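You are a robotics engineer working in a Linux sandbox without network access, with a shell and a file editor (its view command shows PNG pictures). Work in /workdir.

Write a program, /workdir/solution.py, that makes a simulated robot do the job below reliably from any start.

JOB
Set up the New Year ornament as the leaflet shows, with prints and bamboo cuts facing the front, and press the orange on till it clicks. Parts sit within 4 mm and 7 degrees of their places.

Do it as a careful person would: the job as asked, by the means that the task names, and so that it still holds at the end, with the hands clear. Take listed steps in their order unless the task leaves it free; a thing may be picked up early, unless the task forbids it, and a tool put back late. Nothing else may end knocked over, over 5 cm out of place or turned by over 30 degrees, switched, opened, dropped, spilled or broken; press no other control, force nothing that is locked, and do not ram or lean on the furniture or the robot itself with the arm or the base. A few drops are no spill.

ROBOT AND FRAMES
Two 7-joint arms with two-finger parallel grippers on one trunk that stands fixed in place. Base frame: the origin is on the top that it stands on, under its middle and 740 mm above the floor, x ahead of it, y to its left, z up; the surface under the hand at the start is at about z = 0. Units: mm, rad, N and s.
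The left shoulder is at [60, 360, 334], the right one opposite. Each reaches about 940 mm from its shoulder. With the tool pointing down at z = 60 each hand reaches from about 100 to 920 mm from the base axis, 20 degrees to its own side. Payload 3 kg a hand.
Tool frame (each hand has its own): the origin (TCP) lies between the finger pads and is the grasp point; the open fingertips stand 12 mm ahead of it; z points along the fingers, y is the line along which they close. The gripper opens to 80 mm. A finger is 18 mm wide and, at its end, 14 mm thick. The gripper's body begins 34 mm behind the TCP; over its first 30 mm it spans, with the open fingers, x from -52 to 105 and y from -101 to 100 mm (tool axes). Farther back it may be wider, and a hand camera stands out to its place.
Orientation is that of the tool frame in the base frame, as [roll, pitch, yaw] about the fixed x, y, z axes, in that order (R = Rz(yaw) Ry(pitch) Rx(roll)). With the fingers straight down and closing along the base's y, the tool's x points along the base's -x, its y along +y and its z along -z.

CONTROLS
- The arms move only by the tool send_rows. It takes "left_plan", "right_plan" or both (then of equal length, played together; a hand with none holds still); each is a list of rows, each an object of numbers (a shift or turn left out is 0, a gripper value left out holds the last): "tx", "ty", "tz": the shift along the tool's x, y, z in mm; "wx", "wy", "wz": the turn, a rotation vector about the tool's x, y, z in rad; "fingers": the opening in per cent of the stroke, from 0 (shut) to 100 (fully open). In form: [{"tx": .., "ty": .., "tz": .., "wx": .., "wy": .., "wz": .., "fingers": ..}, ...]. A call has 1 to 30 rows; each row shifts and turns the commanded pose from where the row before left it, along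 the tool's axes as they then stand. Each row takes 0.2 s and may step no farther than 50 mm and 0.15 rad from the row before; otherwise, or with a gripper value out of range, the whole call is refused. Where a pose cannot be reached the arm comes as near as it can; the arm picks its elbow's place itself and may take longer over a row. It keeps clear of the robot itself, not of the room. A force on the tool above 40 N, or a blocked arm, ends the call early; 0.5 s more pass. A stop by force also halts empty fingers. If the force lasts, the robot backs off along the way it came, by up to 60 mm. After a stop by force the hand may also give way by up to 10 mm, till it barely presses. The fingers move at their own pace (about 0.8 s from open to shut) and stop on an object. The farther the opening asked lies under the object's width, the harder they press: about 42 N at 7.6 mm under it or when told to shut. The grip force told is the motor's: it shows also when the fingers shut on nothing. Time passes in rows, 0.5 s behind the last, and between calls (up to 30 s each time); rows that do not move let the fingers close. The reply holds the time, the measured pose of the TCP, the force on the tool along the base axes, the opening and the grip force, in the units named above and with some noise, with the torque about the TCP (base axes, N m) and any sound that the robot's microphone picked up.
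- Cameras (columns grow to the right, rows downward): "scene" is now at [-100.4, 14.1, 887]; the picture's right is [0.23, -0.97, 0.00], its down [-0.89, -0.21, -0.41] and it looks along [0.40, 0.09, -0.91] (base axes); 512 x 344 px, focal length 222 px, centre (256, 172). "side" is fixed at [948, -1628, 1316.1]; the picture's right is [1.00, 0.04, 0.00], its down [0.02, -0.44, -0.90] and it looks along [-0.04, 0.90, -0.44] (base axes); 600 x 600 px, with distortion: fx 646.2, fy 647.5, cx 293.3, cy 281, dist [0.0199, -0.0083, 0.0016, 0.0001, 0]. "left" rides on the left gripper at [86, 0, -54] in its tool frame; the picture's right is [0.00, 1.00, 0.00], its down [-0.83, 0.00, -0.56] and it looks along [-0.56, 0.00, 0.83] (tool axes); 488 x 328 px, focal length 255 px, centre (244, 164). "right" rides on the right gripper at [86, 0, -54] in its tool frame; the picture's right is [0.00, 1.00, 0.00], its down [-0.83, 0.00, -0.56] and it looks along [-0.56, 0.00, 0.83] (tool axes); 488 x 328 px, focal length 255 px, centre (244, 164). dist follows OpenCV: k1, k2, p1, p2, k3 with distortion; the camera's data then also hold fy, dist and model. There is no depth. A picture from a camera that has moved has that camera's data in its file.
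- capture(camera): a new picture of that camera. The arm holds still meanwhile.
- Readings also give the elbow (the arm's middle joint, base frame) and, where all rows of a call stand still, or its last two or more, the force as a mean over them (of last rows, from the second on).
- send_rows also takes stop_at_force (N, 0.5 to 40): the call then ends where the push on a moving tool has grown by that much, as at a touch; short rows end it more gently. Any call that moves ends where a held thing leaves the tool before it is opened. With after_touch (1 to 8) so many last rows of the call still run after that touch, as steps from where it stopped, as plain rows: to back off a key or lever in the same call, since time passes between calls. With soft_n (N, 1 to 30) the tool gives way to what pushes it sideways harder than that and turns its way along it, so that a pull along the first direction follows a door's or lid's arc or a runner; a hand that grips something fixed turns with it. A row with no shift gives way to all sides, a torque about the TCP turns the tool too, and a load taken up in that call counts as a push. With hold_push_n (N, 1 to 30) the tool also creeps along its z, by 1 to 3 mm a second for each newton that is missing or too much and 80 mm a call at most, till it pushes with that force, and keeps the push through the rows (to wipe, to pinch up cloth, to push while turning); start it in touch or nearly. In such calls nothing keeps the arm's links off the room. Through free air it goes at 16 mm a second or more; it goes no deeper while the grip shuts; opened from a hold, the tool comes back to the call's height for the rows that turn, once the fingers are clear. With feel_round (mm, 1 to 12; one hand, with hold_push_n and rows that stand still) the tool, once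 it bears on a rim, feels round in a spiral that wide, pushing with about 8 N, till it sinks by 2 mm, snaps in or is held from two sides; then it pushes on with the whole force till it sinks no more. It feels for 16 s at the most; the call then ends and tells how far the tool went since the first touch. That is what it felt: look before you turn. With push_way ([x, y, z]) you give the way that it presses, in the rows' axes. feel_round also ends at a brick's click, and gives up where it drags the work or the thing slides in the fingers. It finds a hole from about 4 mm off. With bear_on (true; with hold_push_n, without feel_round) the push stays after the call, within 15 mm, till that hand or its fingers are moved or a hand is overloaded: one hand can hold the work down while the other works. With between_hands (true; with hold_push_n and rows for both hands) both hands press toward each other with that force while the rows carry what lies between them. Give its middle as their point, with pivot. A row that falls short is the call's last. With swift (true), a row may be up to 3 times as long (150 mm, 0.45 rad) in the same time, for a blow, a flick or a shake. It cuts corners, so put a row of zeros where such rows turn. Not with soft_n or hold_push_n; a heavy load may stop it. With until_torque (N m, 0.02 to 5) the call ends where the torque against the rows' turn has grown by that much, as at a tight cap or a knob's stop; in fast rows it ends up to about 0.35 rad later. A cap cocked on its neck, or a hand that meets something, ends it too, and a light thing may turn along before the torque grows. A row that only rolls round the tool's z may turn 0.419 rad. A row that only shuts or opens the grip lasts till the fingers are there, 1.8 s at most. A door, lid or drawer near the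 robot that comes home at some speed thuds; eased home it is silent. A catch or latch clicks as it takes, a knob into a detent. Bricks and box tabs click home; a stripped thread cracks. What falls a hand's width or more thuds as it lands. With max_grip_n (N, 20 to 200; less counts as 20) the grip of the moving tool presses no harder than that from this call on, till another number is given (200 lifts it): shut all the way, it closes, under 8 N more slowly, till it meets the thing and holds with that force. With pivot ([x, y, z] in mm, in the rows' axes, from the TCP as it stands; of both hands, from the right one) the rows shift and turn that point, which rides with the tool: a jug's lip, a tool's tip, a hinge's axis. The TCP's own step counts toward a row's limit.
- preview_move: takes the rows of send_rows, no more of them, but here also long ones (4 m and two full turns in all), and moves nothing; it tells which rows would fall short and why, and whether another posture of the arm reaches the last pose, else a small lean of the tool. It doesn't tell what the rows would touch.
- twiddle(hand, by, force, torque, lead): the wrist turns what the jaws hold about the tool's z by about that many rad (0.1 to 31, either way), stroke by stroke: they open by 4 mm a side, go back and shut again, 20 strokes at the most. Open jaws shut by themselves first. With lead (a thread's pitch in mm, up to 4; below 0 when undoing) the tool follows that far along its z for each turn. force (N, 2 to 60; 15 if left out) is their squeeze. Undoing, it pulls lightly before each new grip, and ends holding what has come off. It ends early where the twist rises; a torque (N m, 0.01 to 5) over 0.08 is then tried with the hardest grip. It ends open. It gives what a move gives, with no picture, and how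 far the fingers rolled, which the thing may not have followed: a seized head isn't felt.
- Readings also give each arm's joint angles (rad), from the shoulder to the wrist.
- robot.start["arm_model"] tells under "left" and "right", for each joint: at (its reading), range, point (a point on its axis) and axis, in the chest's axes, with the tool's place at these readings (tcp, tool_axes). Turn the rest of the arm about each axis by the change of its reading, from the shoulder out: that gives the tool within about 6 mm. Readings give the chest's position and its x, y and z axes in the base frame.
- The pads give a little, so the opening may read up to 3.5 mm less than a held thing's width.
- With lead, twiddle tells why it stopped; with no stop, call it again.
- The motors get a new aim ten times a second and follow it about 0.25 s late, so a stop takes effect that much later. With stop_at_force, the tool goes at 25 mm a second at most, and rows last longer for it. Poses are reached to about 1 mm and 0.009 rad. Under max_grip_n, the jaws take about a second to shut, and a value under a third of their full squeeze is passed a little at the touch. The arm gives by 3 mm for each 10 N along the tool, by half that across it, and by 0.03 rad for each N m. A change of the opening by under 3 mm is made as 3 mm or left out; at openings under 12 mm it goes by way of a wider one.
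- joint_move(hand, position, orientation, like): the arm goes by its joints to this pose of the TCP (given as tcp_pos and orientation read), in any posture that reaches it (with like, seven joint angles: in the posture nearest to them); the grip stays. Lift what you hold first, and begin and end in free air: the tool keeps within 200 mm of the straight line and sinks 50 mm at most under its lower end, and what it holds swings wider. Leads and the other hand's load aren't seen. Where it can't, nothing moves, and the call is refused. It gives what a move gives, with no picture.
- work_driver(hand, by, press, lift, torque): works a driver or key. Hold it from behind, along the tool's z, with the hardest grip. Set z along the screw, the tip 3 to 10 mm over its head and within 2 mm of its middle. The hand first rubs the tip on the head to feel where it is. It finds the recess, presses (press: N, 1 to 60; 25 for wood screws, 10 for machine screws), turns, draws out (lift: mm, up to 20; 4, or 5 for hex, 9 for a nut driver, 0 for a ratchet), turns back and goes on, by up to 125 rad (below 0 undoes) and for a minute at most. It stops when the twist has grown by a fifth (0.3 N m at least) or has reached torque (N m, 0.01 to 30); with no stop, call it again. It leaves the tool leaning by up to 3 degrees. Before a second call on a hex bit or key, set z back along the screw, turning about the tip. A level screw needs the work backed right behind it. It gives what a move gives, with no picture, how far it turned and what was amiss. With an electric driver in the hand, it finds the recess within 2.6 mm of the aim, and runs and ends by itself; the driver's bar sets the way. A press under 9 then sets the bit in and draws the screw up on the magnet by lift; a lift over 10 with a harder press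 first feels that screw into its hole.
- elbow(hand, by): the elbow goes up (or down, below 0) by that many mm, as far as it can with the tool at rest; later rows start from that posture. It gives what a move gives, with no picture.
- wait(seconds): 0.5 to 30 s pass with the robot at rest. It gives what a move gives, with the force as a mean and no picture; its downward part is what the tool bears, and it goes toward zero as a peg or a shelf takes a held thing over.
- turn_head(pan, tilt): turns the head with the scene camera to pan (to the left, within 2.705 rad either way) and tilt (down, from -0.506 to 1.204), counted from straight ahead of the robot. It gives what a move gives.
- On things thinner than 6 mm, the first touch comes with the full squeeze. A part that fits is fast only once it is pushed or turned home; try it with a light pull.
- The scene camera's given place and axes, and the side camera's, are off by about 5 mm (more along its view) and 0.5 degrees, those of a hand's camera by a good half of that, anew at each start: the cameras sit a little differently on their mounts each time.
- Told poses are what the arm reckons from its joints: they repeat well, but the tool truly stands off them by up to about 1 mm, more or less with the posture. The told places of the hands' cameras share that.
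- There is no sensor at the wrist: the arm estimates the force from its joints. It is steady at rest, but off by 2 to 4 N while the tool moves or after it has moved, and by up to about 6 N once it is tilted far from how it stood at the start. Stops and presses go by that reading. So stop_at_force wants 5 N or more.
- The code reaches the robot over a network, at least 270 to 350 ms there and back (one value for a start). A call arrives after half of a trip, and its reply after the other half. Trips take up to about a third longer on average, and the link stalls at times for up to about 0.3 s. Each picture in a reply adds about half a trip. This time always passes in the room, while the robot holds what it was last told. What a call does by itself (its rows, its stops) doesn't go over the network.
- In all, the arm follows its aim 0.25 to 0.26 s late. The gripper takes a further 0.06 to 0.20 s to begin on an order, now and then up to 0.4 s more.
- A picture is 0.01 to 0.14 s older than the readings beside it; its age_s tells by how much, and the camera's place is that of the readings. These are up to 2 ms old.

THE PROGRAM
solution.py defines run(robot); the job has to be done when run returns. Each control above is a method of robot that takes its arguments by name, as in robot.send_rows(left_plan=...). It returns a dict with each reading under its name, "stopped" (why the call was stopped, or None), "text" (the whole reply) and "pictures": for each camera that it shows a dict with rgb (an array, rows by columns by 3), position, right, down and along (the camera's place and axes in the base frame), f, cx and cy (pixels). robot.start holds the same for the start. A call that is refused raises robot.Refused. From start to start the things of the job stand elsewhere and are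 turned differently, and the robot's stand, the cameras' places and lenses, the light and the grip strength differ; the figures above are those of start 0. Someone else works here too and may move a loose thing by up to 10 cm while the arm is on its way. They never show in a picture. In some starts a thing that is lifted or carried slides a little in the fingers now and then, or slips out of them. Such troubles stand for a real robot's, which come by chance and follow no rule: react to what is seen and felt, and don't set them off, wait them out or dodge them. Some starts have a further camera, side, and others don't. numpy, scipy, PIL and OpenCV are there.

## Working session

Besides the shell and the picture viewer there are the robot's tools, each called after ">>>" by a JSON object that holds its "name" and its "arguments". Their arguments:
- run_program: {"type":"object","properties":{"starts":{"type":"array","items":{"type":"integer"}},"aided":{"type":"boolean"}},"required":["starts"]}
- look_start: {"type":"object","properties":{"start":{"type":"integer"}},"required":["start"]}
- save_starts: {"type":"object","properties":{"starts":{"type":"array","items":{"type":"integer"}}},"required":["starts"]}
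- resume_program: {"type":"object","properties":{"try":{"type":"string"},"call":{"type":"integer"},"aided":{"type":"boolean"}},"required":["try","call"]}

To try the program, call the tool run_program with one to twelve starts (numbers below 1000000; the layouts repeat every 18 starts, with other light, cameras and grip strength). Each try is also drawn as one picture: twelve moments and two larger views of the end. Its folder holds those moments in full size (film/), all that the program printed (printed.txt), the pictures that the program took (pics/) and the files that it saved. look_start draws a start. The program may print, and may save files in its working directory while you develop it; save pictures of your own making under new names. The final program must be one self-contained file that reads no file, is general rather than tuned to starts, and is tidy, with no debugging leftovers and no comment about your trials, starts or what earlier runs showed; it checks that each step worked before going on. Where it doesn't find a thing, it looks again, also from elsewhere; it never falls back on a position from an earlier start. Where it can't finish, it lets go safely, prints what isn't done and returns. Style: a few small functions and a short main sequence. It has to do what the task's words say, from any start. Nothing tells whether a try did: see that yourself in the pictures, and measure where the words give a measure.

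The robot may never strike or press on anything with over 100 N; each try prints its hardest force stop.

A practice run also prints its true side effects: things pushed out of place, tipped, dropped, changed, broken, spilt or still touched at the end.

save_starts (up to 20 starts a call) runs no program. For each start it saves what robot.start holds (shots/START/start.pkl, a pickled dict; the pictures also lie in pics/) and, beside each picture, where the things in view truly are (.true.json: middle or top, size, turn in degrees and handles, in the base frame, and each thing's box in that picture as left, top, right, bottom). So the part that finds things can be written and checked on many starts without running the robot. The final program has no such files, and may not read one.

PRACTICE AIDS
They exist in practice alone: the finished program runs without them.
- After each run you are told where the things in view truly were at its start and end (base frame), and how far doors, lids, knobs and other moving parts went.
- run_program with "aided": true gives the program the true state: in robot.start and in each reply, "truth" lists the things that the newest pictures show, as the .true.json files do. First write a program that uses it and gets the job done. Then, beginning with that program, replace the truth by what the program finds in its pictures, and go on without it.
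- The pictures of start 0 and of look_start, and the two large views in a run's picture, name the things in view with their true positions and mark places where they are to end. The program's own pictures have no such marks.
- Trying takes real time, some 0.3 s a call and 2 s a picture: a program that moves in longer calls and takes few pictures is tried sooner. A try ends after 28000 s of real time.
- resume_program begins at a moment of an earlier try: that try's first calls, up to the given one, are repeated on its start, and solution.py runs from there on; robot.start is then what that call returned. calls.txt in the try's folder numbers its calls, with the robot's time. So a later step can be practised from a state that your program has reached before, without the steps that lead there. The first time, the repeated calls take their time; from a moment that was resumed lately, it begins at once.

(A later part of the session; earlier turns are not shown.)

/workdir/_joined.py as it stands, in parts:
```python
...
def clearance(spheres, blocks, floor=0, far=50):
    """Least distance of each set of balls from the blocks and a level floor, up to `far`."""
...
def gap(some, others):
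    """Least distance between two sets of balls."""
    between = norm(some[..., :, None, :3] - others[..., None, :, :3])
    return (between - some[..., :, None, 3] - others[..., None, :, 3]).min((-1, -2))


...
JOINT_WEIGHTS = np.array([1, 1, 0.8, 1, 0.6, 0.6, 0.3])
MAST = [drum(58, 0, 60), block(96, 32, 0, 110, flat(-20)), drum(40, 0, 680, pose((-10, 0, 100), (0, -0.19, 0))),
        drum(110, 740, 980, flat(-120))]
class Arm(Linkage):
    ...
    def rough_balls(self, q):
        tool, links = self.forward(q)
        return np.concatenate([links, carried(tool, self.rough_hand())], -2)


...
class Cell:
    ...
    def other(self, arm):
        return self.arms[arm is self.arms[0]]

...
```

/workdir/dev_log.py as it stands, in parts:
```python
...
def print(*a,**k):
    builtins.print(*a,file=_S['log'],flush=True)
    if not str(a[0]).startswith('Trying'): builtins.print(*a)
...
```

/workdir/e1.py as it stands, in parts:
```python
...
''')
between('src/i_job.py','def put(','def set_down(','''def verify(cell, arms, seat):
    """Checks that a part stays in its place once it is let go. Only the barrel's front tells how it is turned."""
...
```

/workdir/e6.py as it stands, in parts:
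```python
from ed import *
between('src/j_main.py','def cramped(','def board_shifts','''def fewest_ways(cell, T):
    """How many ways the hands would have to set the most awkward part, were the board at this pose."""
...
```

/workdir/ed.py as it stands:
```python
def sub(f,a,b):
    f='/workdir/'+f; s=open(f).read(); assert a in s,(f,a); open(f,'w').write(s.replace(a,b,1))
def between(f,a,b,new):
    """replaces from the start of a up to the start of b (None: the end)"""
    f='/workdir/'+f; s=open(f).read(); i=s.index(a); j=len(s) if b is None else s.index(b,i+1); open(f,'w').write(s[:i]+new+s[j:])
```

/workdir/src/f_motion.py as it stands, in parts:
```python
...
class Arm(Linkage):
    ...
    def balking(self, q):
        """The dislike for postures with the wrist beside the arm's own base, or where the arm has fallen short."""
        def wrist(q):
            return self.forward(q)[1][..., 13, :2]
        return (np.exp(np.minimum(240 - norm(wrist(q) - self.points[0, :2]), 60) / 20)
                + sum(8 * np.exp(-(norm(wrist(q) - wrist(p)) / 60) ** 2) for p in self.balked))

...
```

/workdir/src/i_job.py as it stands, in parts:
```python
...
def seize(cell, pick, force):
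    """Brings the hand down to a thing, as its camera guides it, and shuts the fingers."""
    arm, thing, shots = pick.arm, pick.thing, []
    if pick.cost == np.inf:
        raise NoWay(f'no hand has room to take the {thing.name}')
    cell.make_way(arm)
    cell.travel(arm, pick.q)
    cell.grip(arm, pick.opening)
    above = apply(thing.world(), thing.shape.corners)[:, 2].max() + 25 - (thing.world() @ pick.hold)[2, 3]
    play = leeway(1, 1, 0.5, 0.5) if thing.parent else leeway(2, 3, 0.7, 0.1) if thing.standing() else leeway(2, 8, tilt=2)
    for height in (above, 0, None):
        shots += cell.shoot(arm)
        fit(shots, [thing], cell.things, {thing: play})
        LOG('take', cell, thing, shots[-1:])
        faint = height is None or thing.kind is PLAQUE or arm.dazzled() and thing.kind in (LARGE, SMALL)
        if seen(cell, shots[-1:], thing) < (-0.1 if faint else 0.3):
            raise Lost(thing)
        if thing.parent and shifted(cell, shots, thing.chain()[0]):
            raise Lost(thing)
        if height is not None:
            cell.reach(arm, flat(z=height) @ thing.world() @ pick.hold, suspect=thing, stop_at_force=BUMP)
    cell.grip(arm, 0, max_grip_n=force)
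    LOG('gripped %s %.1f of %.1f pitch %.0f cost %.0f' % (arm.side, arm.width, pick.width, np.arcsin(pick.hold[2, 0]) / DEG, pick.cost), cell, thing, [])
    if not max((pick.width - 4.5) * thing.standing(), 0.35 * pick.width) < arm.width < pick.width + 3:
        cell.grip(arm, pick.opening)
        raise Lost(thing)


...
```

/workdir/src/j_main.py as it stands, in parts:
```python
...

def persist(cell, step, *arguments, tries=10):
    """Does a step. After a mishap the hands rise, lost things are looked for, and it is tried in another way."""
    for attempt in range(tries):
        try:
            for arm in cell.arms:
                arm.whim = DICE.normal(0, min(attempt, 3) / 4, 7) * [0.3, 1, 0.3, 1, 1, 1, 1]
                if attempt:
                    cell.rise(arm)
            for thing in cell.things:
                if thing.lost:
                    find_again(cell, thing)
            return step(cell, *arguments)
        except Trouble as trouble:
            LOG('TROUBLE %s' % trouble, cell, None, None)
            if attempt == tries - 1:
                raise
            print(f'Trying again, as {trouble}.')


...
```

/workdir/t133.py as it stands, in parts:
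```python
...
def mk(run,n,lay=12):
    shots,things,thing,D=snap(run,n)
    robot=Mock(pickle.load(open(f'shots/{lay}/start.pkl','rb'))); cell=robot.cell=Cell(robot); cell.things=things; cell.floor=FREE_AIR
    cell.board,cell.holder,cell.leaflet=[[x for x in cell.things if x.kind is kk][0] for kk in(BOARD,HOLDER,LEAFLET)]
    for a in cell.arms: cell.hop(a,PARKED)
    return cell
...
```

```bash
cd /workdir && export OMP_NUM_THREADS=1 OPENBLAS_NUM_THREADS=1; cat > t138.py <<'E'
from t133 import *
import re
cell=mk('036_start158',2,14)
rows=[]
for f in sorted(glob.glob('runs/02[3-9]*/log.txt')+glob.glob('runs/03*/log.txt')):
    for l in open(f):
        m=re.match(r'\s*REFUSED (\w+) from (\[.*?\]) to (\[.*?\]) other (\[.*?\])',l)
        if m:
            a,b,o=[np.array(eval(m[i])) for i in(2,3,4)]
            if abs((a-b)*JOINT_WEIGHTS).max()<0.16: rows.append((f[5:-8],m[1],a,b,o))
print(len(rows)); last=None
for run,side,a,b,o in rows:
    arm=cell.arms[side=='right']; s=arm.rough_balls(b); others=cell.other(arm).rough_balls(o)
    if last is not None and last[0]==run and abs(last[1]-b).max()<0.3: continue
    last=run,b
    c=np.array([clearance(s[3:,None],[B],-np.inf,500) for B in MAST]+[clearance(s[3:,None],cell.other(arm).base,-np.inf,500)]); j,k=np.unravel_index(c.argmin(),c.shape)
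    own=clearance(s[5:,None],arm.base,-np.inf,500)
    print(run,side[0],'body%d ball%d %.0f'%(j,k+3,c.min()),s[k+3].round(),'own b%d %.0f'%(own.argmin()+5,own.min()),'other %.0f self %.0f %.0f'%(gap(s,others)-24,gap(s[:5],s[12:])-26,gap(s[5:10],s[16:])-8),'lim %.2f'%np.minimum(b-arm.low,arm.high-b).min(),'q4 %.2f'%b[3])
E
python t138.py
```

```text
269
023_start0 r body4 ball20 7 [205. 314. 188.  42.] own b6 218 other 1 self 353 200 lim 0.84 q4 1.51
023_start0 r body2 ball15 90 [118. -76. 321.  54.] own b16 19 other 272 self -12 156 lim 0.10 q4 2.94
023_start0 l body4 ball12 82 [ 224. -249.  357.   55.] own b5 232 other 6 self 354 203 lim 0.97 q4 1.38
023_start1 l body3 ball6 216 [111. 301. 655.  66.] own b16 254 other 10 self 214 201 lim 0.67 q4 2.37
023_start1 l body3 ball6 206 [113. 284. 651.  66.] own b16 204 other 8 self 175 215 lim 0.49 q4 2.55
023_start11 l body2 ball15 63 [ 84.  75. 340.  54.] own b16 44 other 260 self -7 165 lim 0.06 q4 2.98
023_start11 r body4 ball12 77 [173. 217. 369.  55.] own b5 250 other 7 self 346 189 lim 1.16 q4 1.68
023_start12 r body1 ball20 187 [ 241. -161.  202.   42.] own b11 86 other 390 self 12 210 lim 0.20 q4 2.84
023_start12 r body1 ball20 168 [ 206. -165.  206.   42.] own b12 64 other 378 self -8 206 lim 0.10 q4 2.94
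023_start12 l body3 ball4 237 [ 40. 315. 566.  62.] own b6 311 other 14 self 288 190 lim 0.94 q4 2.10
023_start12 l body3 ball6 259 [144. 330. 652.  66.] own b16 298 other 13 self 250 204 lim 0.81 q4 2.23
023_start13 r body4 ball12 58 [233. 268. 300.  55.] own b5 222 other 2 self 361 202 lim 0.85 q4 1.32
023_start13 r body4 ball27 56 [200. 266. 234.  28.] own b5 267 other 6 self 325 192 lim 1.05 q4 1.99
023_start16 l body3 ball6 260 [144. 332. 652.  66.] own b16 292 other 7 self 259 211 lim 0.79 q4 2.25
023_start7 l body1 ball24 142 [228.  85. 152.  24.] own b12 84 other 313 self 5 219 lim 0.13 q4 2.91
023_start7 r body4 ball20 22 [226. 346. 189.  42.] own b6 193 other 4 self 354 207 lim 0.54 q4 1.19
024_start19 r body4 ball20 100 [290. 358. 244.  42.] own b6 195 other 10 self 358 186 lim 0.53 q4 0.63
024_start19 r body4 ball20 83 [282. 391. 213.  42.] own b6 188 other 4 self 356 181 lim 0.47 q4 0.57
024_start20 l body4 ball12 72 [ 239. -264.  328.   55.] own b5 212 other 5 self 357 218 lim 0.78 q4 1.25
024_start20 l body4 ball12 69 [ 234. -260.  326.   55.] own b5 215 other 3 self 356 218 lim 0.81 q4 1.28
024_start20 l body4 ball12 75 [ 237. -258.  331.   55.] own b5 219 other 7 self 356 215 lim 0.85 q4 1.30
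024_start20 l body4 ball20 40 [ 241. -353.  208.   42.] own b5 196 other 10 self 355 212 lim 0.34 q4 1.15
024_start23 r body2 ball3 358 [  19. -449.  458.   62.] own b12 84 other 491 self 18 192 lim 0.18 q4 2.86
024_start23 r body4 ball20 100 [269. 261. 243.  42.] own b6 231 other 14 self 359 184 lim 0.97 q4 1.38
024_start26 r body4 ball27 80 [250. 350. 302.  28.] own b6 231 other 9 self 359 180 lim 0.97 q4 1.26
024_start26 r body4 ball27 51 [221. 334. 264.  28.] own b6 235 other 5 self 353 182 lim 1.01 q4 1.47
024_start27 l body2 ball6 88 [119.  47. 423.  66.] own b5 197 other 5 self 355 171 lim 0.45 q4 0.55
024_start45 r body4 ball27 72 [261. 385. 194.  28.] own b6 199 other 4 self 365 179 lim 0.63 q4 1.08
024_start49 r body4 ball20 82 [267. 334. 264.  42.] own b6 221 other 12 self 365 196 lim 0.85 q4 1.07
025_start58 r body4 ball12 69 [249. 300. 331.  55.] own b6 212 other -4 self 365 219 lim 0.75 q4 1.09
025_start58 l body2 ball16 84 [117.  -5. 320.  42.] own b12 108 other 30 self 3 170 lim 0.11 q4 2.93
025_start58 l body1 ball16 206 [287.  84. 230.  42.] own b11 70 other 351 self 15 194 lim 0.21 q4 2.83
025_start58 r body1 ball20 354 [ 325. -328.  192.   42.] own b11 91 other 496 self 18 212 lim 0.22 q4 2.82
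025_start61 l body1 ball15 194 [257. 141. 239.  54.] own b16 54 other 44 self -4 135 lim 0.15 q4 2.89
025_start61 r body4 ball20 31 [234. 341. 195.  42.] own b6 195 other 6 self 355 203 lim 0.56 q4 1.18
025_start61 l body1 ball24 215 [220. 204. 191.  24.] own b29 32 other 451 self -11 165 lim 0.16 q4 2.88
025_start61 l body1 ball24 241 [239. 227. 184.  24.] own b29 34 other 480 self -8 165 lim 0.16 q4 2.88
025_start61 l body1 ball20 233 [202. 246. 227.  42.] own b29 38 other 464 self -18 171 lim 0.12 q4 2.92
025_start61 l body1 ball20 233 [201. 246. 229.  42.] own b29 38 other 464 self -18 170 lim 0.12 q4 2.92
025_start66 l body4 ball12 90 [ 255. -294.  360.   55.] own b5 213 other 6 self 362 203 lim 0.77 q4 1.01
025_start68 r body2 ball3 285 [ -85. -387.  390.   62.] own b25 64 other 457 self -12 170 lim 0.08 q4 2.96
025_start68 r body3 ball4 282 [  -3. -386.  561.   62.] own b16 8 other 461 self 13 152 lim 0.07 q4 2.78
025_start68 r body3 ball4 255 [  84. -314.  565.   62.] own b16 22 other 435 self 16 152 lim 0.07 q4 2.82
025_start69 r body4 ball25 26 [197. 326. 219.  28.] own b6 211 other 12 self 361 208 lim 0.76 q4 1.31
025_start71 l body4 ball20 53 [ 254. -402.  187.   42.] own b5 202 other 5 self 363 199 lim 0.66 q4 1.10
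025_start71 l body4 ball20 40 [ 226. -381.  232.   42.] own b5 190 other 7 self 358 189 lim 0.46 q4 0.94
025_start71 l body4 ball20 40 [ 228. -379.  230.   42.] own b5 190 other 8 self 357 189 lim 0.44 q4 0.95
025_start72 l body3 ball5 193 [-25. 341. 653.  66.] own b5 307 other -0 self 323 197 lim 1.03 q4 2.01
025_start72 l body2 ball3 348 [ 97. 414. 478.  62.] own b5 264 other -2 self 320 217 lim 0.99 q4 2.05
025_start72 l body2 ball6 86 [ 54. 120. 561.  66.] own b6 255 other -8 self 213 170 lim 0.87 q4 2.15
025_start72 r body2 ball15 127 [155. -67. 361.  54.] own b16 83 other 257 self 5 178 lim 0.15 q4 2.89
026_start73 r body4 ball25 18 [190. 369. 225.  28.] own b6 207 other 1 self 362 219 lim 0.72 q4 1.29
026_start73 r body4 ball21 25 [213. 371. 135.  24.] own b6 192 other 5 self 364 219 lim 0.44 q4 1.15
026_start73 r body1 ball20 223 [ 247. -202.  219.   42.] own b25 64 other 451 self 6 181 lim 0.14 q4 2.90
026_start73 r body1 ball16 355 [ 376. -256.  242.   42.] own b12 106 other 493 self 9 171 lim 0.14 q4 2.90
026_start73 r body1 ball16 266 [ 308. -212.  205.   42.] own b12 91 other 479 self 2 175 lim 0.13 q4 2.91
026_start75 l body2 ball3 347 [-41. 448. 418.  62.] own b11 80 other 471 self 12 219 lim 0.20 q4 2.84
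026_start79 l body1 ball20 280 [210. 293. 243.  42.] own b29 25 other 492 self -18 160 lim 0.16 q4 2.87
026_start83 r body4 ball12 77 [173. 217. 369.  55.] own b5 250 other 8 self 346 189 lim 1.16 q4 1.68
026_start84 l body4 ball16 76 [ 260. -325.  274.   42.] own b5 221 other 12 self 365 215 lim 0.86 q4 1.11
026_start84 r body2 ball9 50 [ -61. -149.  450.   60.] own b25 30 other 114 self -12 159 lim 0.15 q4 2.89
026_start84 r body1 ball20 254 [ 268. -230.  217.   42.] own b12 85 other 453 self 5 197 lim 0.16 q4 2.88
026_start85 l body2 ball3 324 [-73. 426. 388.  62.] own b11 88 other 463 self 6 193 lim 0.17 q4 2.87
026_start85 l body2 ball3 329 [-71. 431. 387.  62.] own b25 75 other 464 self 2 188 lim 0.16 q4 2.88
026_start86 r body2 ball4 233 [ 118. -262.  542.   62.] own b16 0 other 386 self -17 169 lim 0.16 q4 2.88
026_start86 r body2 ball4 177 [ 116. -196.  496.   62.] own b12 76 other 311 self 7 192 lim 0.13 q4 2.91
026_start86 r body2 ball4 190 [ 119. -209.  507.   62.] own b12 68 other 333 self -2 189 lim 0.13 q4 2.91
026_start86 r body2 ball4 203 [ 104. -236.  531.   62.] own b12 71 other 359 self 2 189 lim 0.15 q4 2.89
026_start86 r body2 ball3 351 [ -56. -452.  388.   62.] own b16 93 other 469 self 8 199 lim 0.16 q4 2.88
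026_start86 r body2 ball4 234 [ 116. -264.  543.   62.] own b16 0 other 388 self -17 169 lim 0.16 q4 2.88
026_start89 l body4 ball27 98 [ 269. -329.  255.   28.] own b5 228 other 8 self 362 198 lim 0.94 q4 1.26
026_start89 r body3 ball5 117 [  38. -173.  605.   66.] own b12 70 other 292 self 8 199 lim 0.16 q4 2.88
026_start89 l body4 ball27 97 [ 267. -328.  251.   28.] own b5 228 other 6 self 362 199 lim 0.94 q4 1.27
026_start90 r body2 ball15 147 [185. -68. 314.  54.] own b16 34 other 282 self 17 157 lim 0.19 q4 2.85
026_start92 l body4 ball16 84 [ 272. -319.  237.   42.] own b5 226 other 6 self 362 219 lim 0.90 q4 1.29
027_start101 r body4 ball12 75 [168. 219. 372.  55.] own b5 251 other 5 self 347 189 lim 1.16 q4 1.67
027_start102 r body1 ball20 260 [ 312. -141.  262.   42.] own b12 52 other 405 self -4 159 lim 0.15 q4 2.89
027_start105 r body4 ball25 25 [200. 327. 216.  28.] own b6 210 other 13 self 361 208 lim 0.75 q4 1.30
027_start107 r body1 ball20 187 [282. -52. 210.  42.] own b12 87 other 324 self 17 216 lim 0.20 q4 2.84
027_start93 l body2 ball3 346 [-39. 447. 422.  62.] own b11 81 other 471 self 12 219 lim 0.20 q4 2.84
027_start95 l body3 ball6 144 [ 55. 237. 641.  66.] own b12 57 other 120 self 3 124 lim 0.15 q4 2.89
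027_start96 l body1 ball20 304 [314. 227. 268.  42.] own b12 105 other 485 self 12 218 lim 0.16 q4 2.88
027_start96 r body1 ball21 135 [219.   1. 180.  24.] own b11 64 other 241 self 12 188 lim 0.21 q4 2.83
027_start96 r body1 ball20 99 [181. -93. 182.  42.] own b12 70 other 345 self 16 207 lim 0.16 q4 2.88
027_start96 r body1 ball20 92 [179. -74. 184.  42.] own b12 69 other 326 self 12 209 lim 0.15 q4 2.89
028_start111 l body2 ball3 346 [-39. 447. 422.  62.] own b11 78 other 471 self 9 219 lim 0.19 q4 2.85
028_start115 r body4 ball20 12 [216. 363. 192.  42.] own b6 196 other -1 self 353 216 lim 0.58 q4 1.22
028_start115 l body3 ball5 197 [  6. 338. 659.  66.] own b6 312 other 7 self 329 187 lim 1.10 q4 1.94
028_start117 r body4 ball15 95 [267. 299. 351.  54.] own b6 245 other 1 self 281 93 lim 0.82 q4 1.44
028_start119 r body4 ball12 77 [174. 217. 369.  55.] own b5 251 other 6 self 346 189 lim 1.16 q4 1.68
028_start120 r body1 ball20 180 [ 236. -134.  224.   42.] own b12 94 other 51 self 16 213 lim 0.19 q4 2.85
033_start123 r body4 ball25 26 [197. 325. 218.  28.] own b6 211 other 12 self 361 208 lim 0.76 q4 1.31
033_start126 l body1 ball16 142 [184.  47. 258.  42.] own b12 91 other 271 self 19 208 lim 0.22 q4 2.82
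033_start126 l body2 ball4 218 [ 32. 293. 560.  62.] own b6 313 other 2 self 311 178 lim 1.04 q4 2.00
033_start127 r body4 ball25 25 [196. 381. 226.  28.] own b6 203 other 2 self 363 219 lim 0.68 q4 1.25
033_start127 r body4 ball16 27 [231. 332. 180.  42.] own b6 194 other 2 self 364 219 lim 0.46 q4 1.13
033_start129 l body2 ball3 346 [-39. 447. 421.  62.] own b11 81 other 471 self 12 219 lim 0.20 q4 2.84
033_start132 l body2 ball3 332 [-29. 432. 443.  62.] own b12 88 other 470 self 15 219 lim 0.20 q4 2.84
033_start133 l body3 ball6 180 [103. 251. 643.  66.] own b6 298 other 11 self 330 195 lim 1.12 q4 1.92
033_start133 l body3 ball6 224 [126. 297. 651.  66.] own b6 306 other 10 self 299 185 lim 1.08 q4 1.96
033_start133 l body3 ball6 270 [154. 337. 650.  66.] own b5 303 other 10 self 275 177 lim 1.04 q4 2.00
033_start133 l body2 ball3 353 [ 98. 419. 476.  62.] own b5 265 other 10 self 275 179 lim 0.99 q4 2.05
033_start133 l body2 ball3 382 [130. 438. 452.  62.] own b5 241 other 11 self 271 191 lim 0.96 q4 2.08
034_start128 l body4 ball24 4 [ 187. -325.  142.   24.] own b5 240 other 7 self 341 219 lim 1.06 q4 1.77
034_start128 l body4 ball16 13 [ 190. -294.  216.   42.] own b6 250 other 2 self 338 217 lim 1.14 q4 1.81
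035_start137 r body4 ball12 77 [173. 217. 369.  55.] own b5 250 other 6 self 346 189 lim 1.16 q4 1.68
035_start138 r body1 ball20 130 [ 190. -117.  207.   42.] own b11 86 other 325 self 12 213 lim 0.20 q4 2.84
035_start138 r body1 ball20 130 [ 190. -115.  208.   42.] own b12 88 other 323 self 15 208 lim 0.17 q4 2.87
035_start141 r body4 ball25 22 [195. 326. 216.  28.] own b6 211 other 9 self 361 208 lim 0.76 q4 1.31
035_start143 l body4 ball20 101 [ 300. -392.  215.   42.] own b5 216 other 19 self 361 196 lim 0.82 q4 1.21
035_start143 l body4 ball27 94 [ 275. -331.  225.   28.] own b5 220 other 9 self 360 196 lim 0.86 q4 1.26
035_start143 l body4 ball12 87 [ 234. -259.  363.   55.] own b5 220 other 7 self 357 209 lim 0.86 q4 1.31
035_start145 r body4 ball25 21 [192. 382. 229.  28.] own b6 203 other -1 self 363 219 lim 0.68 q4 1.25
035_start145 r body4 ball16 29 [233. 331. 176.  42.] own b6 194 other 5 self 365 219 lim 0.46 q4 1.12
035_start145 r body4 ball25 65 [235. 329. 268.  28.] own b6 221 other 16 self 357 219 lim 0.87 q4 1.29
036_start147 l body2 ball3 346 [-39. 447. 421.  62.] own b11 78 other 471 self 9 219 lim 0.19 q4 2.85
036_start150 l body2 ball3 332 [-29. 432. 443.  62.] own b12 88 other 470 self 15 219 lim 0.20 q4 2.84
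036_start152 r body2 ball12 16 [ 32.  59. 379.  55.] own b16 235 other -2 self 214 168 lim 0.40 q4 2.22
036_start153 r body2 ball5 109 [129. -65. 465.  66.] own b6 216 other 5 self 329 109 lim 0.80 q4 0.91
036_start153 l body2 ball3 375 [ 96. 444. 463.  62.] own b5 258 other 18 self 330 210 lim 1.11 q4 1.81
036_start156 r body1 ball20 137 [ 202. -115.  207.   42.] own b12 84 other 342 self 11 217 lim 0.19 q4 2.85
036_start157 r body4 ball12 58 [232. 268. 303.  55.] own b5 222 other 1 self 360 196 lim 0.85 q4 1.29
036_start157 r body4 ball16 14 [194. 316. 239.  42.] own b6 252 other -5 self 334 192 lim 1.18 q4 1.82
036_start158 l body4 ball24 13 [ 196. -398.  170.   24.] own b5 187 other 0 self 361 173 lim 0.44 q4 0.99
036_start158 l body4 ball24 16 [ 199. -398.  139.   24.] own b5 183 other -10 self 361 171 lim 0.38 q4 0.93
036_start158 l body4 ball27 40 [ 213. -358.  251.   28.] own b5 183 other 7 self 357 148 lim 0.31 q4 0.90
036_start158 l body4 ball27 16 [ 205. -354.  197.   28.] own b5 190 other -4 self 361 189 lim 0.49 q4 1.11
036_start158 l body4 ball27 15 [ 203. -354.  198.   28.] own b5 190 other -5 self 361 189 lim 0.43 q4 1.11
036_start158 l body4 ball27 -2 [ 186. -354.  194.   28.] own b5 188 other -9 self 352 198 lim 0.31 q4 1.29
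036_start158 l body4 ball27 -1 [ 188. -354.  193.   28.] own b5 188 other -8 self 352 198 lim 0.44 q4 1.29
```

```bash
cd /workdir && export OMP_NUM_THREADS=1 OPENBLAS_NUM_THREADS=1; cat > e7.py <<'E'
from ed import *
sub('src/i_job.py',"faint = height is None or thing.kind","faint = height != 0 or thing.kind")
sub('src/f_motion.py','''or where the arm has fallen short."""''','''or where the arm has not got before."""''')
sub('src/f_motion.py',"for p in self.balked))","for p in [*self.balked, *self.refused]))")
sub('src/j_main.py',"tries=10","tries=14")
E
python e7.py; cat t112.py | head -30; python t112.py > o1.txt 2>&1; grep -o "SLIP [a-z ]*" o1.txt | sort | uniq -c; grep -o "lost [a-z ]*" o1.txt | sort | uniq -c; grep "screen\|fan\|orange" o1.txt | cut -c1-250
```

```text
import glob,re
tot=0
for f in sorted(glob.glob('runs/*/log.txt')):
    L=[l for l in open(f) if 'guesses' not in l and 'REFUSED' not in l and not l.startswith('Trying')]
    n=sum('gripped' in l for l in L); tot+=n; held=None; out=[]
    for i,l in enumerate(L):
        m=re.match(r'\s*\d+ c(\d+) t\d+ (.*?) gripped \w+ ([\d.]+)',l)
        if m: held=(m[2],int(m[1])) if float(m[3])>1.5 else None
        if 'verify' in l or 'set down' in l: held=None
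        m=re.search(r'TROUBLE the (.*) is not where it was c?(\d*)',l)
        if m:
            ex=[x for x in L[i:i+12] if 'examine' in x]
            out.append(('SLIP' if held and held[0]==m[1] else 'lost',m[1],int(m[2] or 0)-held[1] if held else '',re.sub(r'\s+',' ',ex[0].split('[')[1][:-3]) if ex and held else '')); held=None
    if out: print(f.split('/')[1],n,' | '.join(' '.join(map(str,o)) for o in out[:5]))
print(tot)
      5 SLIP bamboo 
      1 SLIP barrel 
      5 SLIP foot 
      3 SLIP large mochi 
      1 SLIP orange 
      1 SLIP plaque 
      8 SLIP small mochi 
      3 SLIP tray 
     13 SLIP tub 
      1 lost bamboo  
      3 lost barrel  
      3 lost barrel   
      1 lost foot 
      2 lost foot  
      2 lost foot   
      4 lost large mochi  
      6 lost large mochi   
      2 lost orange  
      1 lost orange   
      8 lost plaque  
      1 lost screen  
      9 lost small mochi  
      7 lost small mochi   
      3 lost tray  
      2 lost tray   
      6 lost tub  
      6 lost tub   
021_start15 13 lost orange  
021_start8 2 lost screen  
023_start12 18 lost foot 26  | SLIP orange 3  | SLIP tub 2 
026_start73 17 lost orange   | SLIP tub 5  -0.5 -0.9 0. 228.6 56.1 18.2 | SLIP tub 4  -1. 0. -0. 377.5 -268.1 16.9
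027_start107 15 lost orange  
```

```bash
cd /workdir && cat src/a_base.py src/b_shape.py src/c_parts.py
```

```text
"""Sets up the New Year ornament.

Every thing is known as a small mesh. The hands' cameras find the meshes by colour and fit them by their
edges. One hand carries a part while the other hand's camera watches it go into its place.
Lengths are in mm and angles in rad; a pose is a 4 x 4 matrix, and the front of a thing is its -y.
"""
import collections
import copy
import functools
import itertools
import operator

import cv2
import numpy as np
from scipy.spatial import ConvexHull
from scipy.spatial.transform import Rotation

DEG = np.pi / 180
X, Y, Z = np.eye(3)
DICE = np.random.default_rng(0)


class Trouble(Exception):
    """A step did not work out."""


class NoWay(Trouble):
    """An arm cannot get there."""


class Lost(Trouble):
    """A thing has to be looked for again."""

    def __init__(self, thing):
        super().__init__(f'the {thing.name} is not where it was')
        thing.lost = True


# ---------------------------------------------------------------- poses

def frame(axes, origin):
    """Poses from rotation matrices and origins."""
    T = np.zeros(np.broadcast_shapes(np.shape(axes)[:-2], np.shape(origin)[:-1]) + (4, 4))
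    T[..., :3, :3], T[..., :3, 3], T[..., 3, 3] = axes, origin, 1
    return T


def spin(axis, angle):
    """Rotation matrices about a unit axis."""
    K, angle = np.cross(np.eye(3), axis), np.asarray(angle)[..., None, None]
    return np.eye(3) + np.sin(angle) * K + (1 - np.cos(angle)) * (K @ K)


def pose(shift=(0, 0, 0), turn=(0, 0, 0)):
    return frame(Rotation.from_rotvec(turn).as_matrix(), shift)


def flat(x=0, y=0, z=0, yaw=0):
    return frame(spin(Z, yaw), np.stack(np.broadcast_arrays(x, y, z), -1))


def inv(T):
    axes = np.swapaxes(T[..., :3, :3], -1, -2)
    return frame(axes, -(axes @ T[..., :3, 3:])[..., 0])


def apply(T, points):
    """The points (or one point) as carried by each pose."""
    if np.ndim(points) == 1:
        return T[..., :3, :3] @ points + T[..., :3, 3]
    return points @ np.swapaxes(T[..., :3, :3], -1, -2) + T[..., None, :3, 3]


def twist(T):
    """Shift and rotation vector of a pose."""
    return np.r_[T[:3, 3], Rotation.from_matrix(T[:3, :3]).as_rotvec()]


def apart(A, B):
    """Distance and angle between two poses."""
    return norm(twist(inv(A) @ B).reshape(2, 3))


def yaw_of(T):
    return np.arctan2(T[1, 0] - T[0, 1], T[0, 0] + T[1, 1])


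def dot(a, b):
    return np.einsum('...k,...k->...', a, b)


def norm(v):
    return np.sqrt(dot(v, v))


def unit(v):
    return v / np.maximum(norm(v), 1e-9)[..., None]


def grid(*values):
    """All combinations of the values, a row each."""
    return np.array(list(itertools.product(*values)), float)
# ---------------------------------------------------------------- meshes and blocks

def circle(r, n=32):
    a = np.arange(n) * 2 * np.pi / n
    return r * np.c_[np.cos(a), np.sin(a)]


def arc(r, half_angle, n=13):
    """Points on a circle, left and right of its top."""
    a = np.linspace(half_angle, -half_angle, n)
    return r * np.c_[np.sin(a), np.cos(a)]


def rect(a, b):
    return np.array([[a, -b], [a, b], [-a, b], [-a, -b]], float)


def octagon(half, cut):
    corner = np.array([[half, half - cut], [half - cut, half]])
    return np.vstack([corner @ spin(Z, k * np.pi / 2)[:2, :2].T for k in range(4)])


def loft(*rows, at=np.eye(4)):
    """A skin over rows of (outline, height, colour up to the next outline), running out, up and in."""
    points = np.array([np.c_[line, np.broadcast_to(z, len(line))] for line, z, _ in rows])
    return apply(at, points), np.array([colour for _, _, colour in rows[:-1]], float)


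def lathe(*rows, at=np.eye(4), n=32):
    return loft(*[(circle(r, n), z, colour) for r, z, colour in rows], at=at)


def slab(line, low, high, side, top=None, at=np.eye(4)):
    top, hub = top or side, line * 0 + line.mean(0)
    return loft((hub, low, side), (line, low, side), (line, high, top), (hub, high, top), at=at)


def decal(line, z, colour, at):
    line = np.array(line, float)
    return loft((line, z, colour), (line * 0 + line.mean(0), z, colour), at=at)


def tube(outer, inner, low, high, side, top, inside, at=np.eye(4)):
    rows = (outer, low, side), (outer, high, top), (inner, high, inside), (inner, low, top), (outer, low, top)
    return loft(*rows, at=at)


def cast(faces, rays):
    """The nearest triangle along each ray from the origin, and 1 / its depth (0 for a miss)."""
    if not len(faces):
        return np.zeros(len(rays), int), np.zeros(len(rays))
    solve = np.linalg.inv(faces).transpose(2, 0, 1).astype(np.float32)
    a, b, c = rays.astype(np.float32) @ solve.transpose(0, 2, 1)
    nearness = (a + b + c) * (np.minimum(np.minimum(a, b), c) >= 0)
    return nearness.argmax(1), nearness.max(1)


class Shape:
    """Coloured triangles, the edges that may show in a picture, and dots spread over the surface."""
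    SIDES = unit(np.delete(grid(*[(-1, 0, 1)] * 3), 13, 0))

    def __init__(self, *skins):
        faces, colours, ends, sides, marked = [], [], [], [], []
        for points, colour in skins:
            ahead = np.roll(points, -1, 1)
            normal = unit(np.cross(ahead[1:] - points[:-1], points[1:] - ahead[:-1]))
            for corners in ((points[:-1], ahead[:-1], ahead[1:]), (points[:-1], ahead[1:], points[1:])):
                faces.append(np.stack(corners, 2).reshape(-1, 3, 3))
                colours.append(np.repeat(colour, points.shape[1], 0))
            change = np.r_[True, (colour[1:] != colour[:-1]).any(1), True]
            padded = np.concatenate([normal[:1], normal, normal[-1:]])
            ends += [np.stack([points, ahead], 2), np.stack([points[:-1], points[1:]], 2)]
            sides += [np.stack([padded[:-1], padded[1:]], 2), np.stack([np.roll(normal, 1, 1), normal], 2)]
            marked += [np.repeat(change, points.shape[1]), np.zeros(normal[..., 0].size, bool)]
        faces, colours = np.concatenate(faces), np.concatenate(colours)
        span = np.cross(faces[:, 1] - faces[:, 0], faces[:, 2] - faces[:, 0]) / 2
        real = norm(span) > 1e-6
        self.faces, self.colours, self.normals = faces[real], colours[real], unit(span[real])
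        self.ends, self.sides = (np.concatenate([a.reshape(-1, 2, 3) for a in part]) for part in (ends, sides))
        self.marked = np.concatenate(marked) | (dot(self.sides[:, 0], self.sides[:, 1]) < 0.75)
        self.corners = np.unique(self.faces.reshape(-1, 3).round(1), axis=0)
        self.middle = (self.corners.min(0) + self.corners.max(0)) / 2
        self.radius = norm(self.corners - self.middle).max()
        self.scatter(norm(span[real]))

    def scatter(self, areas, n=1500):
        """Spreads the dots evenly, and notes for each of SIDES which of them the shape does not hide from there."""
        a, b, c = np.outer([0.8191725, 0.6710436, 0.5497005], np.arange(n) + 0.5) % 1
        which = np.searchsorted(np.cumsum(areas), a * areas.sum())
        self.dots = np.einsum('cn,nck->nk', [1 - b ** 0.5, b ** 0.5 * c, b ** 0.5 * (1 - c)], self.faces[which])
        self.dot_faces, self.area, self.shown = which, areas.sum(), np.zeros((len(self.SIDES), n), bool)
        for side, shown in zip(self.SIDES, self.shown):
            eye = self.middle + 6 * self.radius * side
            faces, rays = self.faces - eye, self.dots - eye
            nearness = cast(faces[dot(self.normals, faces[:, 0]) < -1e-3], rays)[1]
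            shown[:] = (nearness < 1 + 0.05 / norm(rays)) | (abs(dot(self.normals[which], unit(rays)) - 0.1) < 0.2)

    def lit(self, faces, rise):
        """The faces' colours under light from above, where their normals rise by so much."""
        return self.colours[faces] * (1 - (1 - rise[..., None]) * [0.31, 0.365, 0.44])


def block(a, b, low, high, at=np.eye(4), corner=0, wall=1000):
    """Something to keep clear of: a box of half sizes a and b, perhaps with round corners or hollow."""
    return at @ flat(z=(low + high) / 2), np.array([a, b, (high - low) / 2]), corner, wall


def drum(r, low, high, at=np.eye(4)):
    return block(r, r, low, high, at, corner=r)


def clearance(spheres, blocks, floor=0, far=50):
    """Least distance of each set of balls from the blocks and a level floor, up to `far`."""
    centres, radii = spheres.reshape(-1, 4)[:, :3], spheres.reshape(-1, 4)[:, 3]
    least = np.minimum(centres[:, 2] - radii - floor, far)
    low = np.flatnonzero(centres[:, 2] - radii < far + max([T[2, 3] + abs(T[2, :3]) @ h for T, h, _, _ in blocks] + [0]))
    for T, half, corner, wall in blocks:
        near = low[norm(centres[low] - T[:3, 3]) - radii[low] < norm(half) + far]
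        x, y, z = (abs((centres[near] - T[:3, 3]) @ T[:3, :3]) - half + [corner, corner, 0]).T
        side = np.where((x > 0) & (y > 0), np.hypot(x, y), np.maximum(x, y)) - corner
        side = np.maximum(side, -side - wall)
        distance = np.where((side > 0) & (z > 0), np.hypot(side, z), np.maximum(side, z))
        least[near] = np.minimum(least[near], distance - radii[near])
    return least.reshape(spheres.shape[:-1]).min(-1)
# ---------------------------------------------------------------- the things

PAD, BIRCH = (55, 55, 55), (215, 199, 160)
TABLE, BLACK, INK, WHITE, PAPER = (190, 165, 125), (51, 51, 51), (58, 52, 46), (209, 210, 206), (205, 206, 203)
GOLD, BRASS, GILT, RED, ORANGE = (190, 155, 72), (74, 58, 30), (210, 164, 77), (185, 60, 55), (195, 116, 48)
WOOD, BEECH, DIM_WOOD, BROWN = (187, 168, 130), (160, 133, 97), (128, 113, 86), (140, 110, 75)
STRAW, ROPE, CREAM, SHADE = (160, 134, 85), (85, 72, 44), (196, 186, 153), (82, 68, 50)
GREEN, PINE, LEAF, CUT, PITH = (75, 129, 62), (46, 62, 43), (58, 95, 54), (218, 215, 172), (180, 172, 122)
GREY, KHAKI, OCHRE, SEPIA, BLUSH = (90, 89, 89), (155, 140, 95), (105, 82, 45), (95, 80, 68), (232, 201, 196)
UPRIGHT = pose(turn=(np.pi / 2, 0, 0))
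LEAN = pose((0, -96.3, 0), (62 * DEG, 0, 0))
POLES = ((0, 6, 92), (-5.3, -3.1, 74), (5.3, -3.1, 60))
RINGS = ((-100, 18, 19), (100, 18, 19), (80, -50, 17))
BOARD_TOP, BOARD_CORNERS = 14, np.c_[rect(138, 82), [8] * 4]
ALL_ROUND, ACROSS, ALONG = range(0, 360, 10), (0, 180), (90, 270)


class Kind:
    """A mesh, its blocks, and its holds: (point, width, headings of the hand, dislike).

    `period` is the turn in degrees after which it looks the same, 0 for a round thing; `yaws` are the ways
    it may face."""

    def __init__(self, name, skins, blocks, holds=(), period=360, yaws=None):
        self.name, self.skins, self.blocks, self.holds, self.period = name, skins, blocks, holds, period
        self.shape, self.yaws = Shape(*skins), np.array(yaws or range(0, period or 1, 15)) * DEG

    def resting(self, axes):
        """The poses in which the thing, turned so, just touches the floor with its middle over the origin."""
        lowest = (axes[..., 2, :] @ self.shape.corners.T).min(-1)
        return frame(axes, -axes @ self.shape.middle * [1, 1, 0] - lowest[..., None] * Z)


def joined(members):
    """One kind for a group of (kind, pose). It stands for the first of them."""
    skins = [(apply(T, points), colours) for kind, T in members for points, colours in kind.skins]
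    return Kind(members[0][0].name, skins, []) if members[1:] else members[0][0]


def clips(y, low, high, side, top):
    return [slab(rect(10, 1.7), low, high, side, top, flat(x, y + k)) for x in (-60, 60) for k in (-4.8, 4.8)]


def turned(colour, radii, heights):
    """A round thing with a dark hole under it, as wide as the first radius."""
    hole = (0, 8, np.multiply(colour, 0.2)), (radii[0] - 1.2, 8, np.multiply(colour, 0.45))
    return lathe(*hole, *[(r, z, colour) for r, z in zip(radii, heights)], n=40)


def pole(x, y, z):
    outer, inner = circle(5.3, 16), circle(3.3, 16)
    return loft((outer, 28, GREEN), (outer, z + 1.6 * outer[:, 1], CUT), (inner, z + 1.6 * inner[:, 1], PITH),
                (inner * 0, z, PITH), at=flat(x, y))


def label(r, half_angle, low, high, colour):
    """A patch on the barrel's front."""
    return loft(*[(-np.vstack([arc(r, half_angle, 9), arc(15, half_angle, 9)[::-1]]), z, colour) for z in (low, high)])


def greeting():
    """The two signs on the plaque."""
    half = np.array([(5.6, 16.4), (5.6, 22.3), (8, 21), (9.3, 23), (6, 26.2), (9, 26.5), (9, 29), (7.6, 29.3), (8, 34.8)])
    strokes = [np.vstack([half, half[::-1] * [-1, 1]]), [(-5, 55.8), (-3.6, 57.5), (-7.4, 60.9), (-8.9, 59.2)],
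               rect(6, 6.5) + [2.5, 54], rect(8.5, 1.25) + [0.5, 43.45], rect(1.3, 5.05) + [-5.5, 49.75]]
    gaps = [rect(1.3, 4) + [0.4, 54.7], rect(0.95, 4.15) + [5.05, 53.75]]
    return [decal(line, 2.6, INK, UPRIGHT) for line in strokes] + [decal(line, 2.7, BIRCH, UPRIGHT) for line in gaps]


def sketch(x, y, size, board, screen=None):
    """One of the leaflet's drawings of the board, perhaps with the screen on it."""
    corners = np.array([[-39, -3], [23, -17], [40, 3], [-24, 17], [-16, 10], [32, 2], [32, 35], [-16, 44]]) * size + [x, y]
    return [decal(corners[:4], 0.1, board, LEAN)] + [decal(corners[4:], 0.2, screen, LEAN) for _ in range(bool(screen))]


def hold_on_poles(heading):
    across = spin(Z, heading * DEG)[:, 1]
    offsets = np.array(POLES) @ across
    middle = 56 * Z + across * (offsets.max() + offsets.min()) / 2
    return middle, np.ptp(offsets) + 10.4, [heading], (heading % 60 > 0) / 2


BOARD = Kind('board', [
    slab(rect(137.8, 81.8), -1, 13, BLACK), slab(octagon(22.8, 5), 14, 21, BLACK), *clips(70, 14, 31, BRASS, GOLD),
    *[tube(circle(r + 2), circle(r), 14, 22, BRASS, GOLD, BRASS, flat(x, y)) for x, y, r in RINGS],
    tube(rect(16.5, 6), rect(14.4, 3.9), 14, 26, BRASS, GOLD, BRASS, flat(-80, -52)),
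    *[slab(rect(2.5, 6.4), 14, 26.5, BRASS, GOLD, flat(x, 70)) for x in (-103.5, 103.5)]],
    [block(138, 82, 0, 14), block(23, 23, 0, 21), block(106, 7, 0, 32, flat(0, 70)), block(17, 6, 0, 27, flat(-80, -52)),
     *[drum(r + 2, 0, 22, flat(x, y)) for x, y, r in RINGS]], [((0, 0, 27.5), 45.6, ACROSS + ALONG, 0)])
HOLDER = Kind('holder', [
    slab(rect(130, 45), 0, 8, BEECH, (175, 148, 109)), *clips(30, 8, 28, BEECH, BEECH),
    tube(rect(9.5, 5.5), rect(7.3, 3.4), 8, 26, BEECH, BEECH, DIM_WOOD, flat(-50, -30)),
    tube(rect(16.5, 6), rect(14.4, 3.9), 8, 22, BEECH, BEECH, DIM_WOOD, flat(60, -30))],
    [block(130, 45, 0, 8), block(70, 7, 0, 28, flat(0, 30)), block(10, 6, 0, 26, flat(-50, -30)),
     block(17, 6, 0, 22, flat(60, -30))])
LEAFLET = Kind('leaflet', [
    slab(rect(210, 148.5) + [0, 151.5], -1.5, 0, PAPER, at=LEAN), *sketch(-149, 220, 1.08, BLACK),
    *sketch(-50, 207, 0.83, GREY, OCHRE), *sketch(149, 207, 0.85, GREY, KHAKI), *sketch(-27, 37, 1.29, BLACK, OCHRE),
    *sketch(49, 120, 1, GREY, KHAKI), *sketch(150, 120, 1, GREY, KHAKI), *sketch(-152, 32, 1, GREY, KHAKI),
    *[decal(rect(a, b) + [x, y], 0.1, colour, LEAN) for x, y, a, b, colour in (
        (126, 49.5, 57, 34.5, BLACK), (-144, 130, 42, 31, KHAKI), (-43, 126, 43, 27, KHAKI), (60, 228, 38, 21, KHAKI),
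        (48, 197, 46, 9, GREY))], decal(octagon(21, 7) + [126, 49], 0.2, KHAKI, LEAN)],
    [block(215, 152, -60, 6, LEAN @ flat(0, 150)), block(215, 60, 0, 170, flat(0, 45))], yaws=range(-135, -40, 10))
FOOT = Kind('foot', [
    tube(octagon(27, 7.6), octagon(24.5, 6.2), 0, 44, WOOD, WOOD, DIM_WOOD), slab(octagon(24.5, 6.2), 0, 0.2, SHADE),
    *[slab(circle(7, 16) + [0, 22], 26, 27.1, SHADE, at=flat(yaw=k * np.pi / 2) @ UPRIGHT) for k in range(4)]],
    [block(27, 27, 0, 44, corner=8)], [((0, 0, 30), 54, ACROSS + ALONG, 0)], period=90)
SCREEN = Kind('screen', [
    slab(rect(99.9, 1.9), 0, 124.9, SEPIA, INK), decal(rect(97.7, 60) + [0, 62.4], 2, GILT, UPRIGHT),
    decal(circle(12.2, 16) + [64.3, 102.2], 2.1, RED, UPRIGHT)],
    [block(100, 2, 0, 125)], [((-32, 0, 106), 4, [0], 0), ((32, 0, 106), 4, [180], 0), ((0, 0, 106), 4, ACROSS, 3)])
TRAY = Kind('tray', [
    loft((octagon(0, 0), 0, WOOD), (octagon(22.8, 5), 0, DIM_WOOD), (octagon(22.8, 5), 7.3, DIM_WOOD),
         (octagon(26, 6), 7.3, WOOD), (octagon(50, 16), 7.3, WOOD), (octagon(50, 16), 25, WOOD),
         (octagon(47, 14.2), 25, DIM_WOOD), (octagon(47, 14.2), 11, BEECH), (octagon(0, 0), 11, BEECH)),
    lathe((45, 11.2, RED), (38, 11.2, WHITE), (0, 11.2, WHITE), n=4), slab(circle(6, 16), 11, 21.5, WOOD, at=flat(0, -5)),
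    tube(rect(9.5, 5.5), rect(7.35, 3.45), 11, 29, (135, 50, 45), RED, (110, 35, 35), flat(0, 38))],
    [block(50, 50, 8, 25, corner=22, wall=3), block(50, 50, 8, 11, corner=22), drum(6, 0, 21.5, flat(0, -5)),
     block(9.5, 5.5, 11, 29, flat(0, 38)), block(22.8, 22.8, 0, 8, corner=8)],
    [((0, -5, 25.5), 12, ALL_ROUND, 0.5), ((0, -48.5, 25.5), 3, ACROSS, 0), ((-48.5, 0, 25.5), 3, ALONG, 0),
     ((48.5, 0, 25.5), 3, ALONG, 0), ((0, 0, -2), 45.6, ACROSS + ALONG, 10)])
LARGE = Kind('large mochi', [
    turned(WHITE, (7.7, 22, 26.9, 29, 28, 26.9, 23.6, 17.9, 10, 5, 5, 4, 0),
           (0, 0, 1.8, 6.5, 14.4, 18.7, 22.6, 25.2, 25.7, 25.7, 32.2, 33.8, 33.8))],
    [drum(29, 0, 26), drum(5, 0, 34)], [((0, 0, 20), 58, ALL_ROUND, 0)], period=0)
FAN = Kind('fan', [
    slab(np.vstack([[0, 40], arc(56, 58 * DEG) + [0, 50]]), -1.6, 1.6, RED, at=UPRIGHT), slab(rect(5.9, 2), 0, 50, INK),
    slab(circle(11, 16) + [0, 89], 1, 1.7, GILT, at=UPRIGHT)],
    [block(6, 2, 0, 60), block(30, 1.5, 55, 106), block(48, 1.5, 68, 96)],
    [((0, 0, 88), 3, ACROSS, 0), ((0, 0, 37), 12, ALONG, 10)])
SMALL = Kind('small mochi', [
    turned(WHITE, (6.7, 17.6, 21.1, 22.9, 22.1, 21.1, 18.5, 14.2, 8, 3.5, 3.5, 2.5, 0),
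           (0, 0, 1.8, 5.5, 12.2, 15.6, 18.7, 20.9, 21.2, 21.2, 27.6, 29, 29))],
    [drum(23, 0, 22), drum(4, 0, 29)], [((0, 0, 17), 46, ALL_ROUND, 0)], period=0)
FRUIT = Kind('orange', [
    turned(ORANGE, (4.7, 7.6, 11.2, 14.1, 15.5, 14.7, 12.6, 9, 3.6, 0), (0, 0, 2.5, 6.1, 11, 15.9, 19.6, 22.7, 24.4, 24.5))],
    [drum(15, 0, 25)], [((0, 0, 16.5), 30, ALL_ROUND, 0)], period=0)
FRUIT.shape.colours[FRUIT.shape.faces[..., 2].min(1) > 24] = LEAF  # without edges, as it may point any way
TUB = Kind('tub', [
    lathe((0, 0, STRAW), (16.9, 0, STRAW), (17.2, 12.1, ROPE), (17.2, 15.5, STRAW), (17.2, 25.1, ROPE),
          (17.2, 28.5, STRAW), (17.1, 33.8, STRAW), (13.7, 33.8, ROPE), (12.8, 5, (46, 37, 23)), (0, 5, ROPE))],
    [drum(17, 0, 34)], [((0, 0, 30), 34, ALL_ROUND, 0)], period=0)
BAMBOO = Kind('bamboo', [slab(circle(11.5), 0, 28, PINE), *[pole(*p) for p in POLES]],
              [drum(11.5, 0, 36), *[drum(5.2, 0, z + 8, flat(x, y)) for x, y, z in POLES]],
              [hold_on_poles(heading) for heading in ALL_ROUND])
BARREL = Kind('barrel', [
    lathe((0, 0, CREAM), (14.8, 0, CREAM), (15.9, 10, BROWN), (15.9, 11.8, CREAM), (16.2, 21, CREAM),
          (15.5, 32.7, BROWN), (15.5, 34.7, CREAM), (15, 36, CREAM), (0, 36, CREAM)),
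    label(16.4, 36 * DEG, 12.8, 32.2, RED), label(16.6, 21 * DEG, 17, 28.5, BLUSH)],
    [drum(16, 0, 36)], [((0, 0, 30), 32, ALL_ROUND, 0)])
PLAQUE = Kind('plaque', [slab(rect(12.9, 2.5), 0, 66, BIRCH, WOOD), *greeting()],
              [block(13, 2.5, 0, 66)], [((0, 0, 52), 26, ALONG, 0), ((0, 0, 52), 5, ACROSS, 0)])
PADS = Kind('open pads', [slab(rect(9, 4.5), -5.5, 9.1, PAD, at=flat(y=y)) for y in (-44.5, 44.5)], [])
SLOTS = {SCREEN: flat(0, 30, 8), FAN: flat(-50, -30, 8), PLAQUE: flat(60, -30, 8)}
SHEETS = SCREEN, FAN  # they cannot stand by themselves


class Node:
    """A pose within a parent's; a fit to pictures may adjust it."""

    def __init__(self, T=np.eye(4), parent=None):
        self.T, self.parent = T, parent

    def chain(self):
        return (self.parent.chain() if self.parent else []) + [self]

    def world(self):
        return self.parent.world() @ self.T if self.parent else self.T

    def attach(self, parent, T=None):
        """Hands it to another parent, at the given pose in the base frame or where it is."""
        T = self.world() if T is None else T
        self.parent, self.T = parent, inv(parent.world()) @ T if parent else T


class Thing(Node):
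    def __init__(self, kind, T=np.eye(4), parent=None):
        super().__init__(T, parent)
        self.kind, self.shape, self.name, self.lost = kind, kind.shape, kind.name, False

    def blocks(self):
        return [(self.world() @ T, *rest) for T, *rest in self.kind.blocks]

    def centre(self):
        return apply(self.world(), self.shape.middle)

    def standing(self):
        """Whether it is in its place or upright on the table."""
        return bool(self.parent) or self.T[2, 2] > np.cos(4 * DEG) and self.T[2, 3] < 4
```

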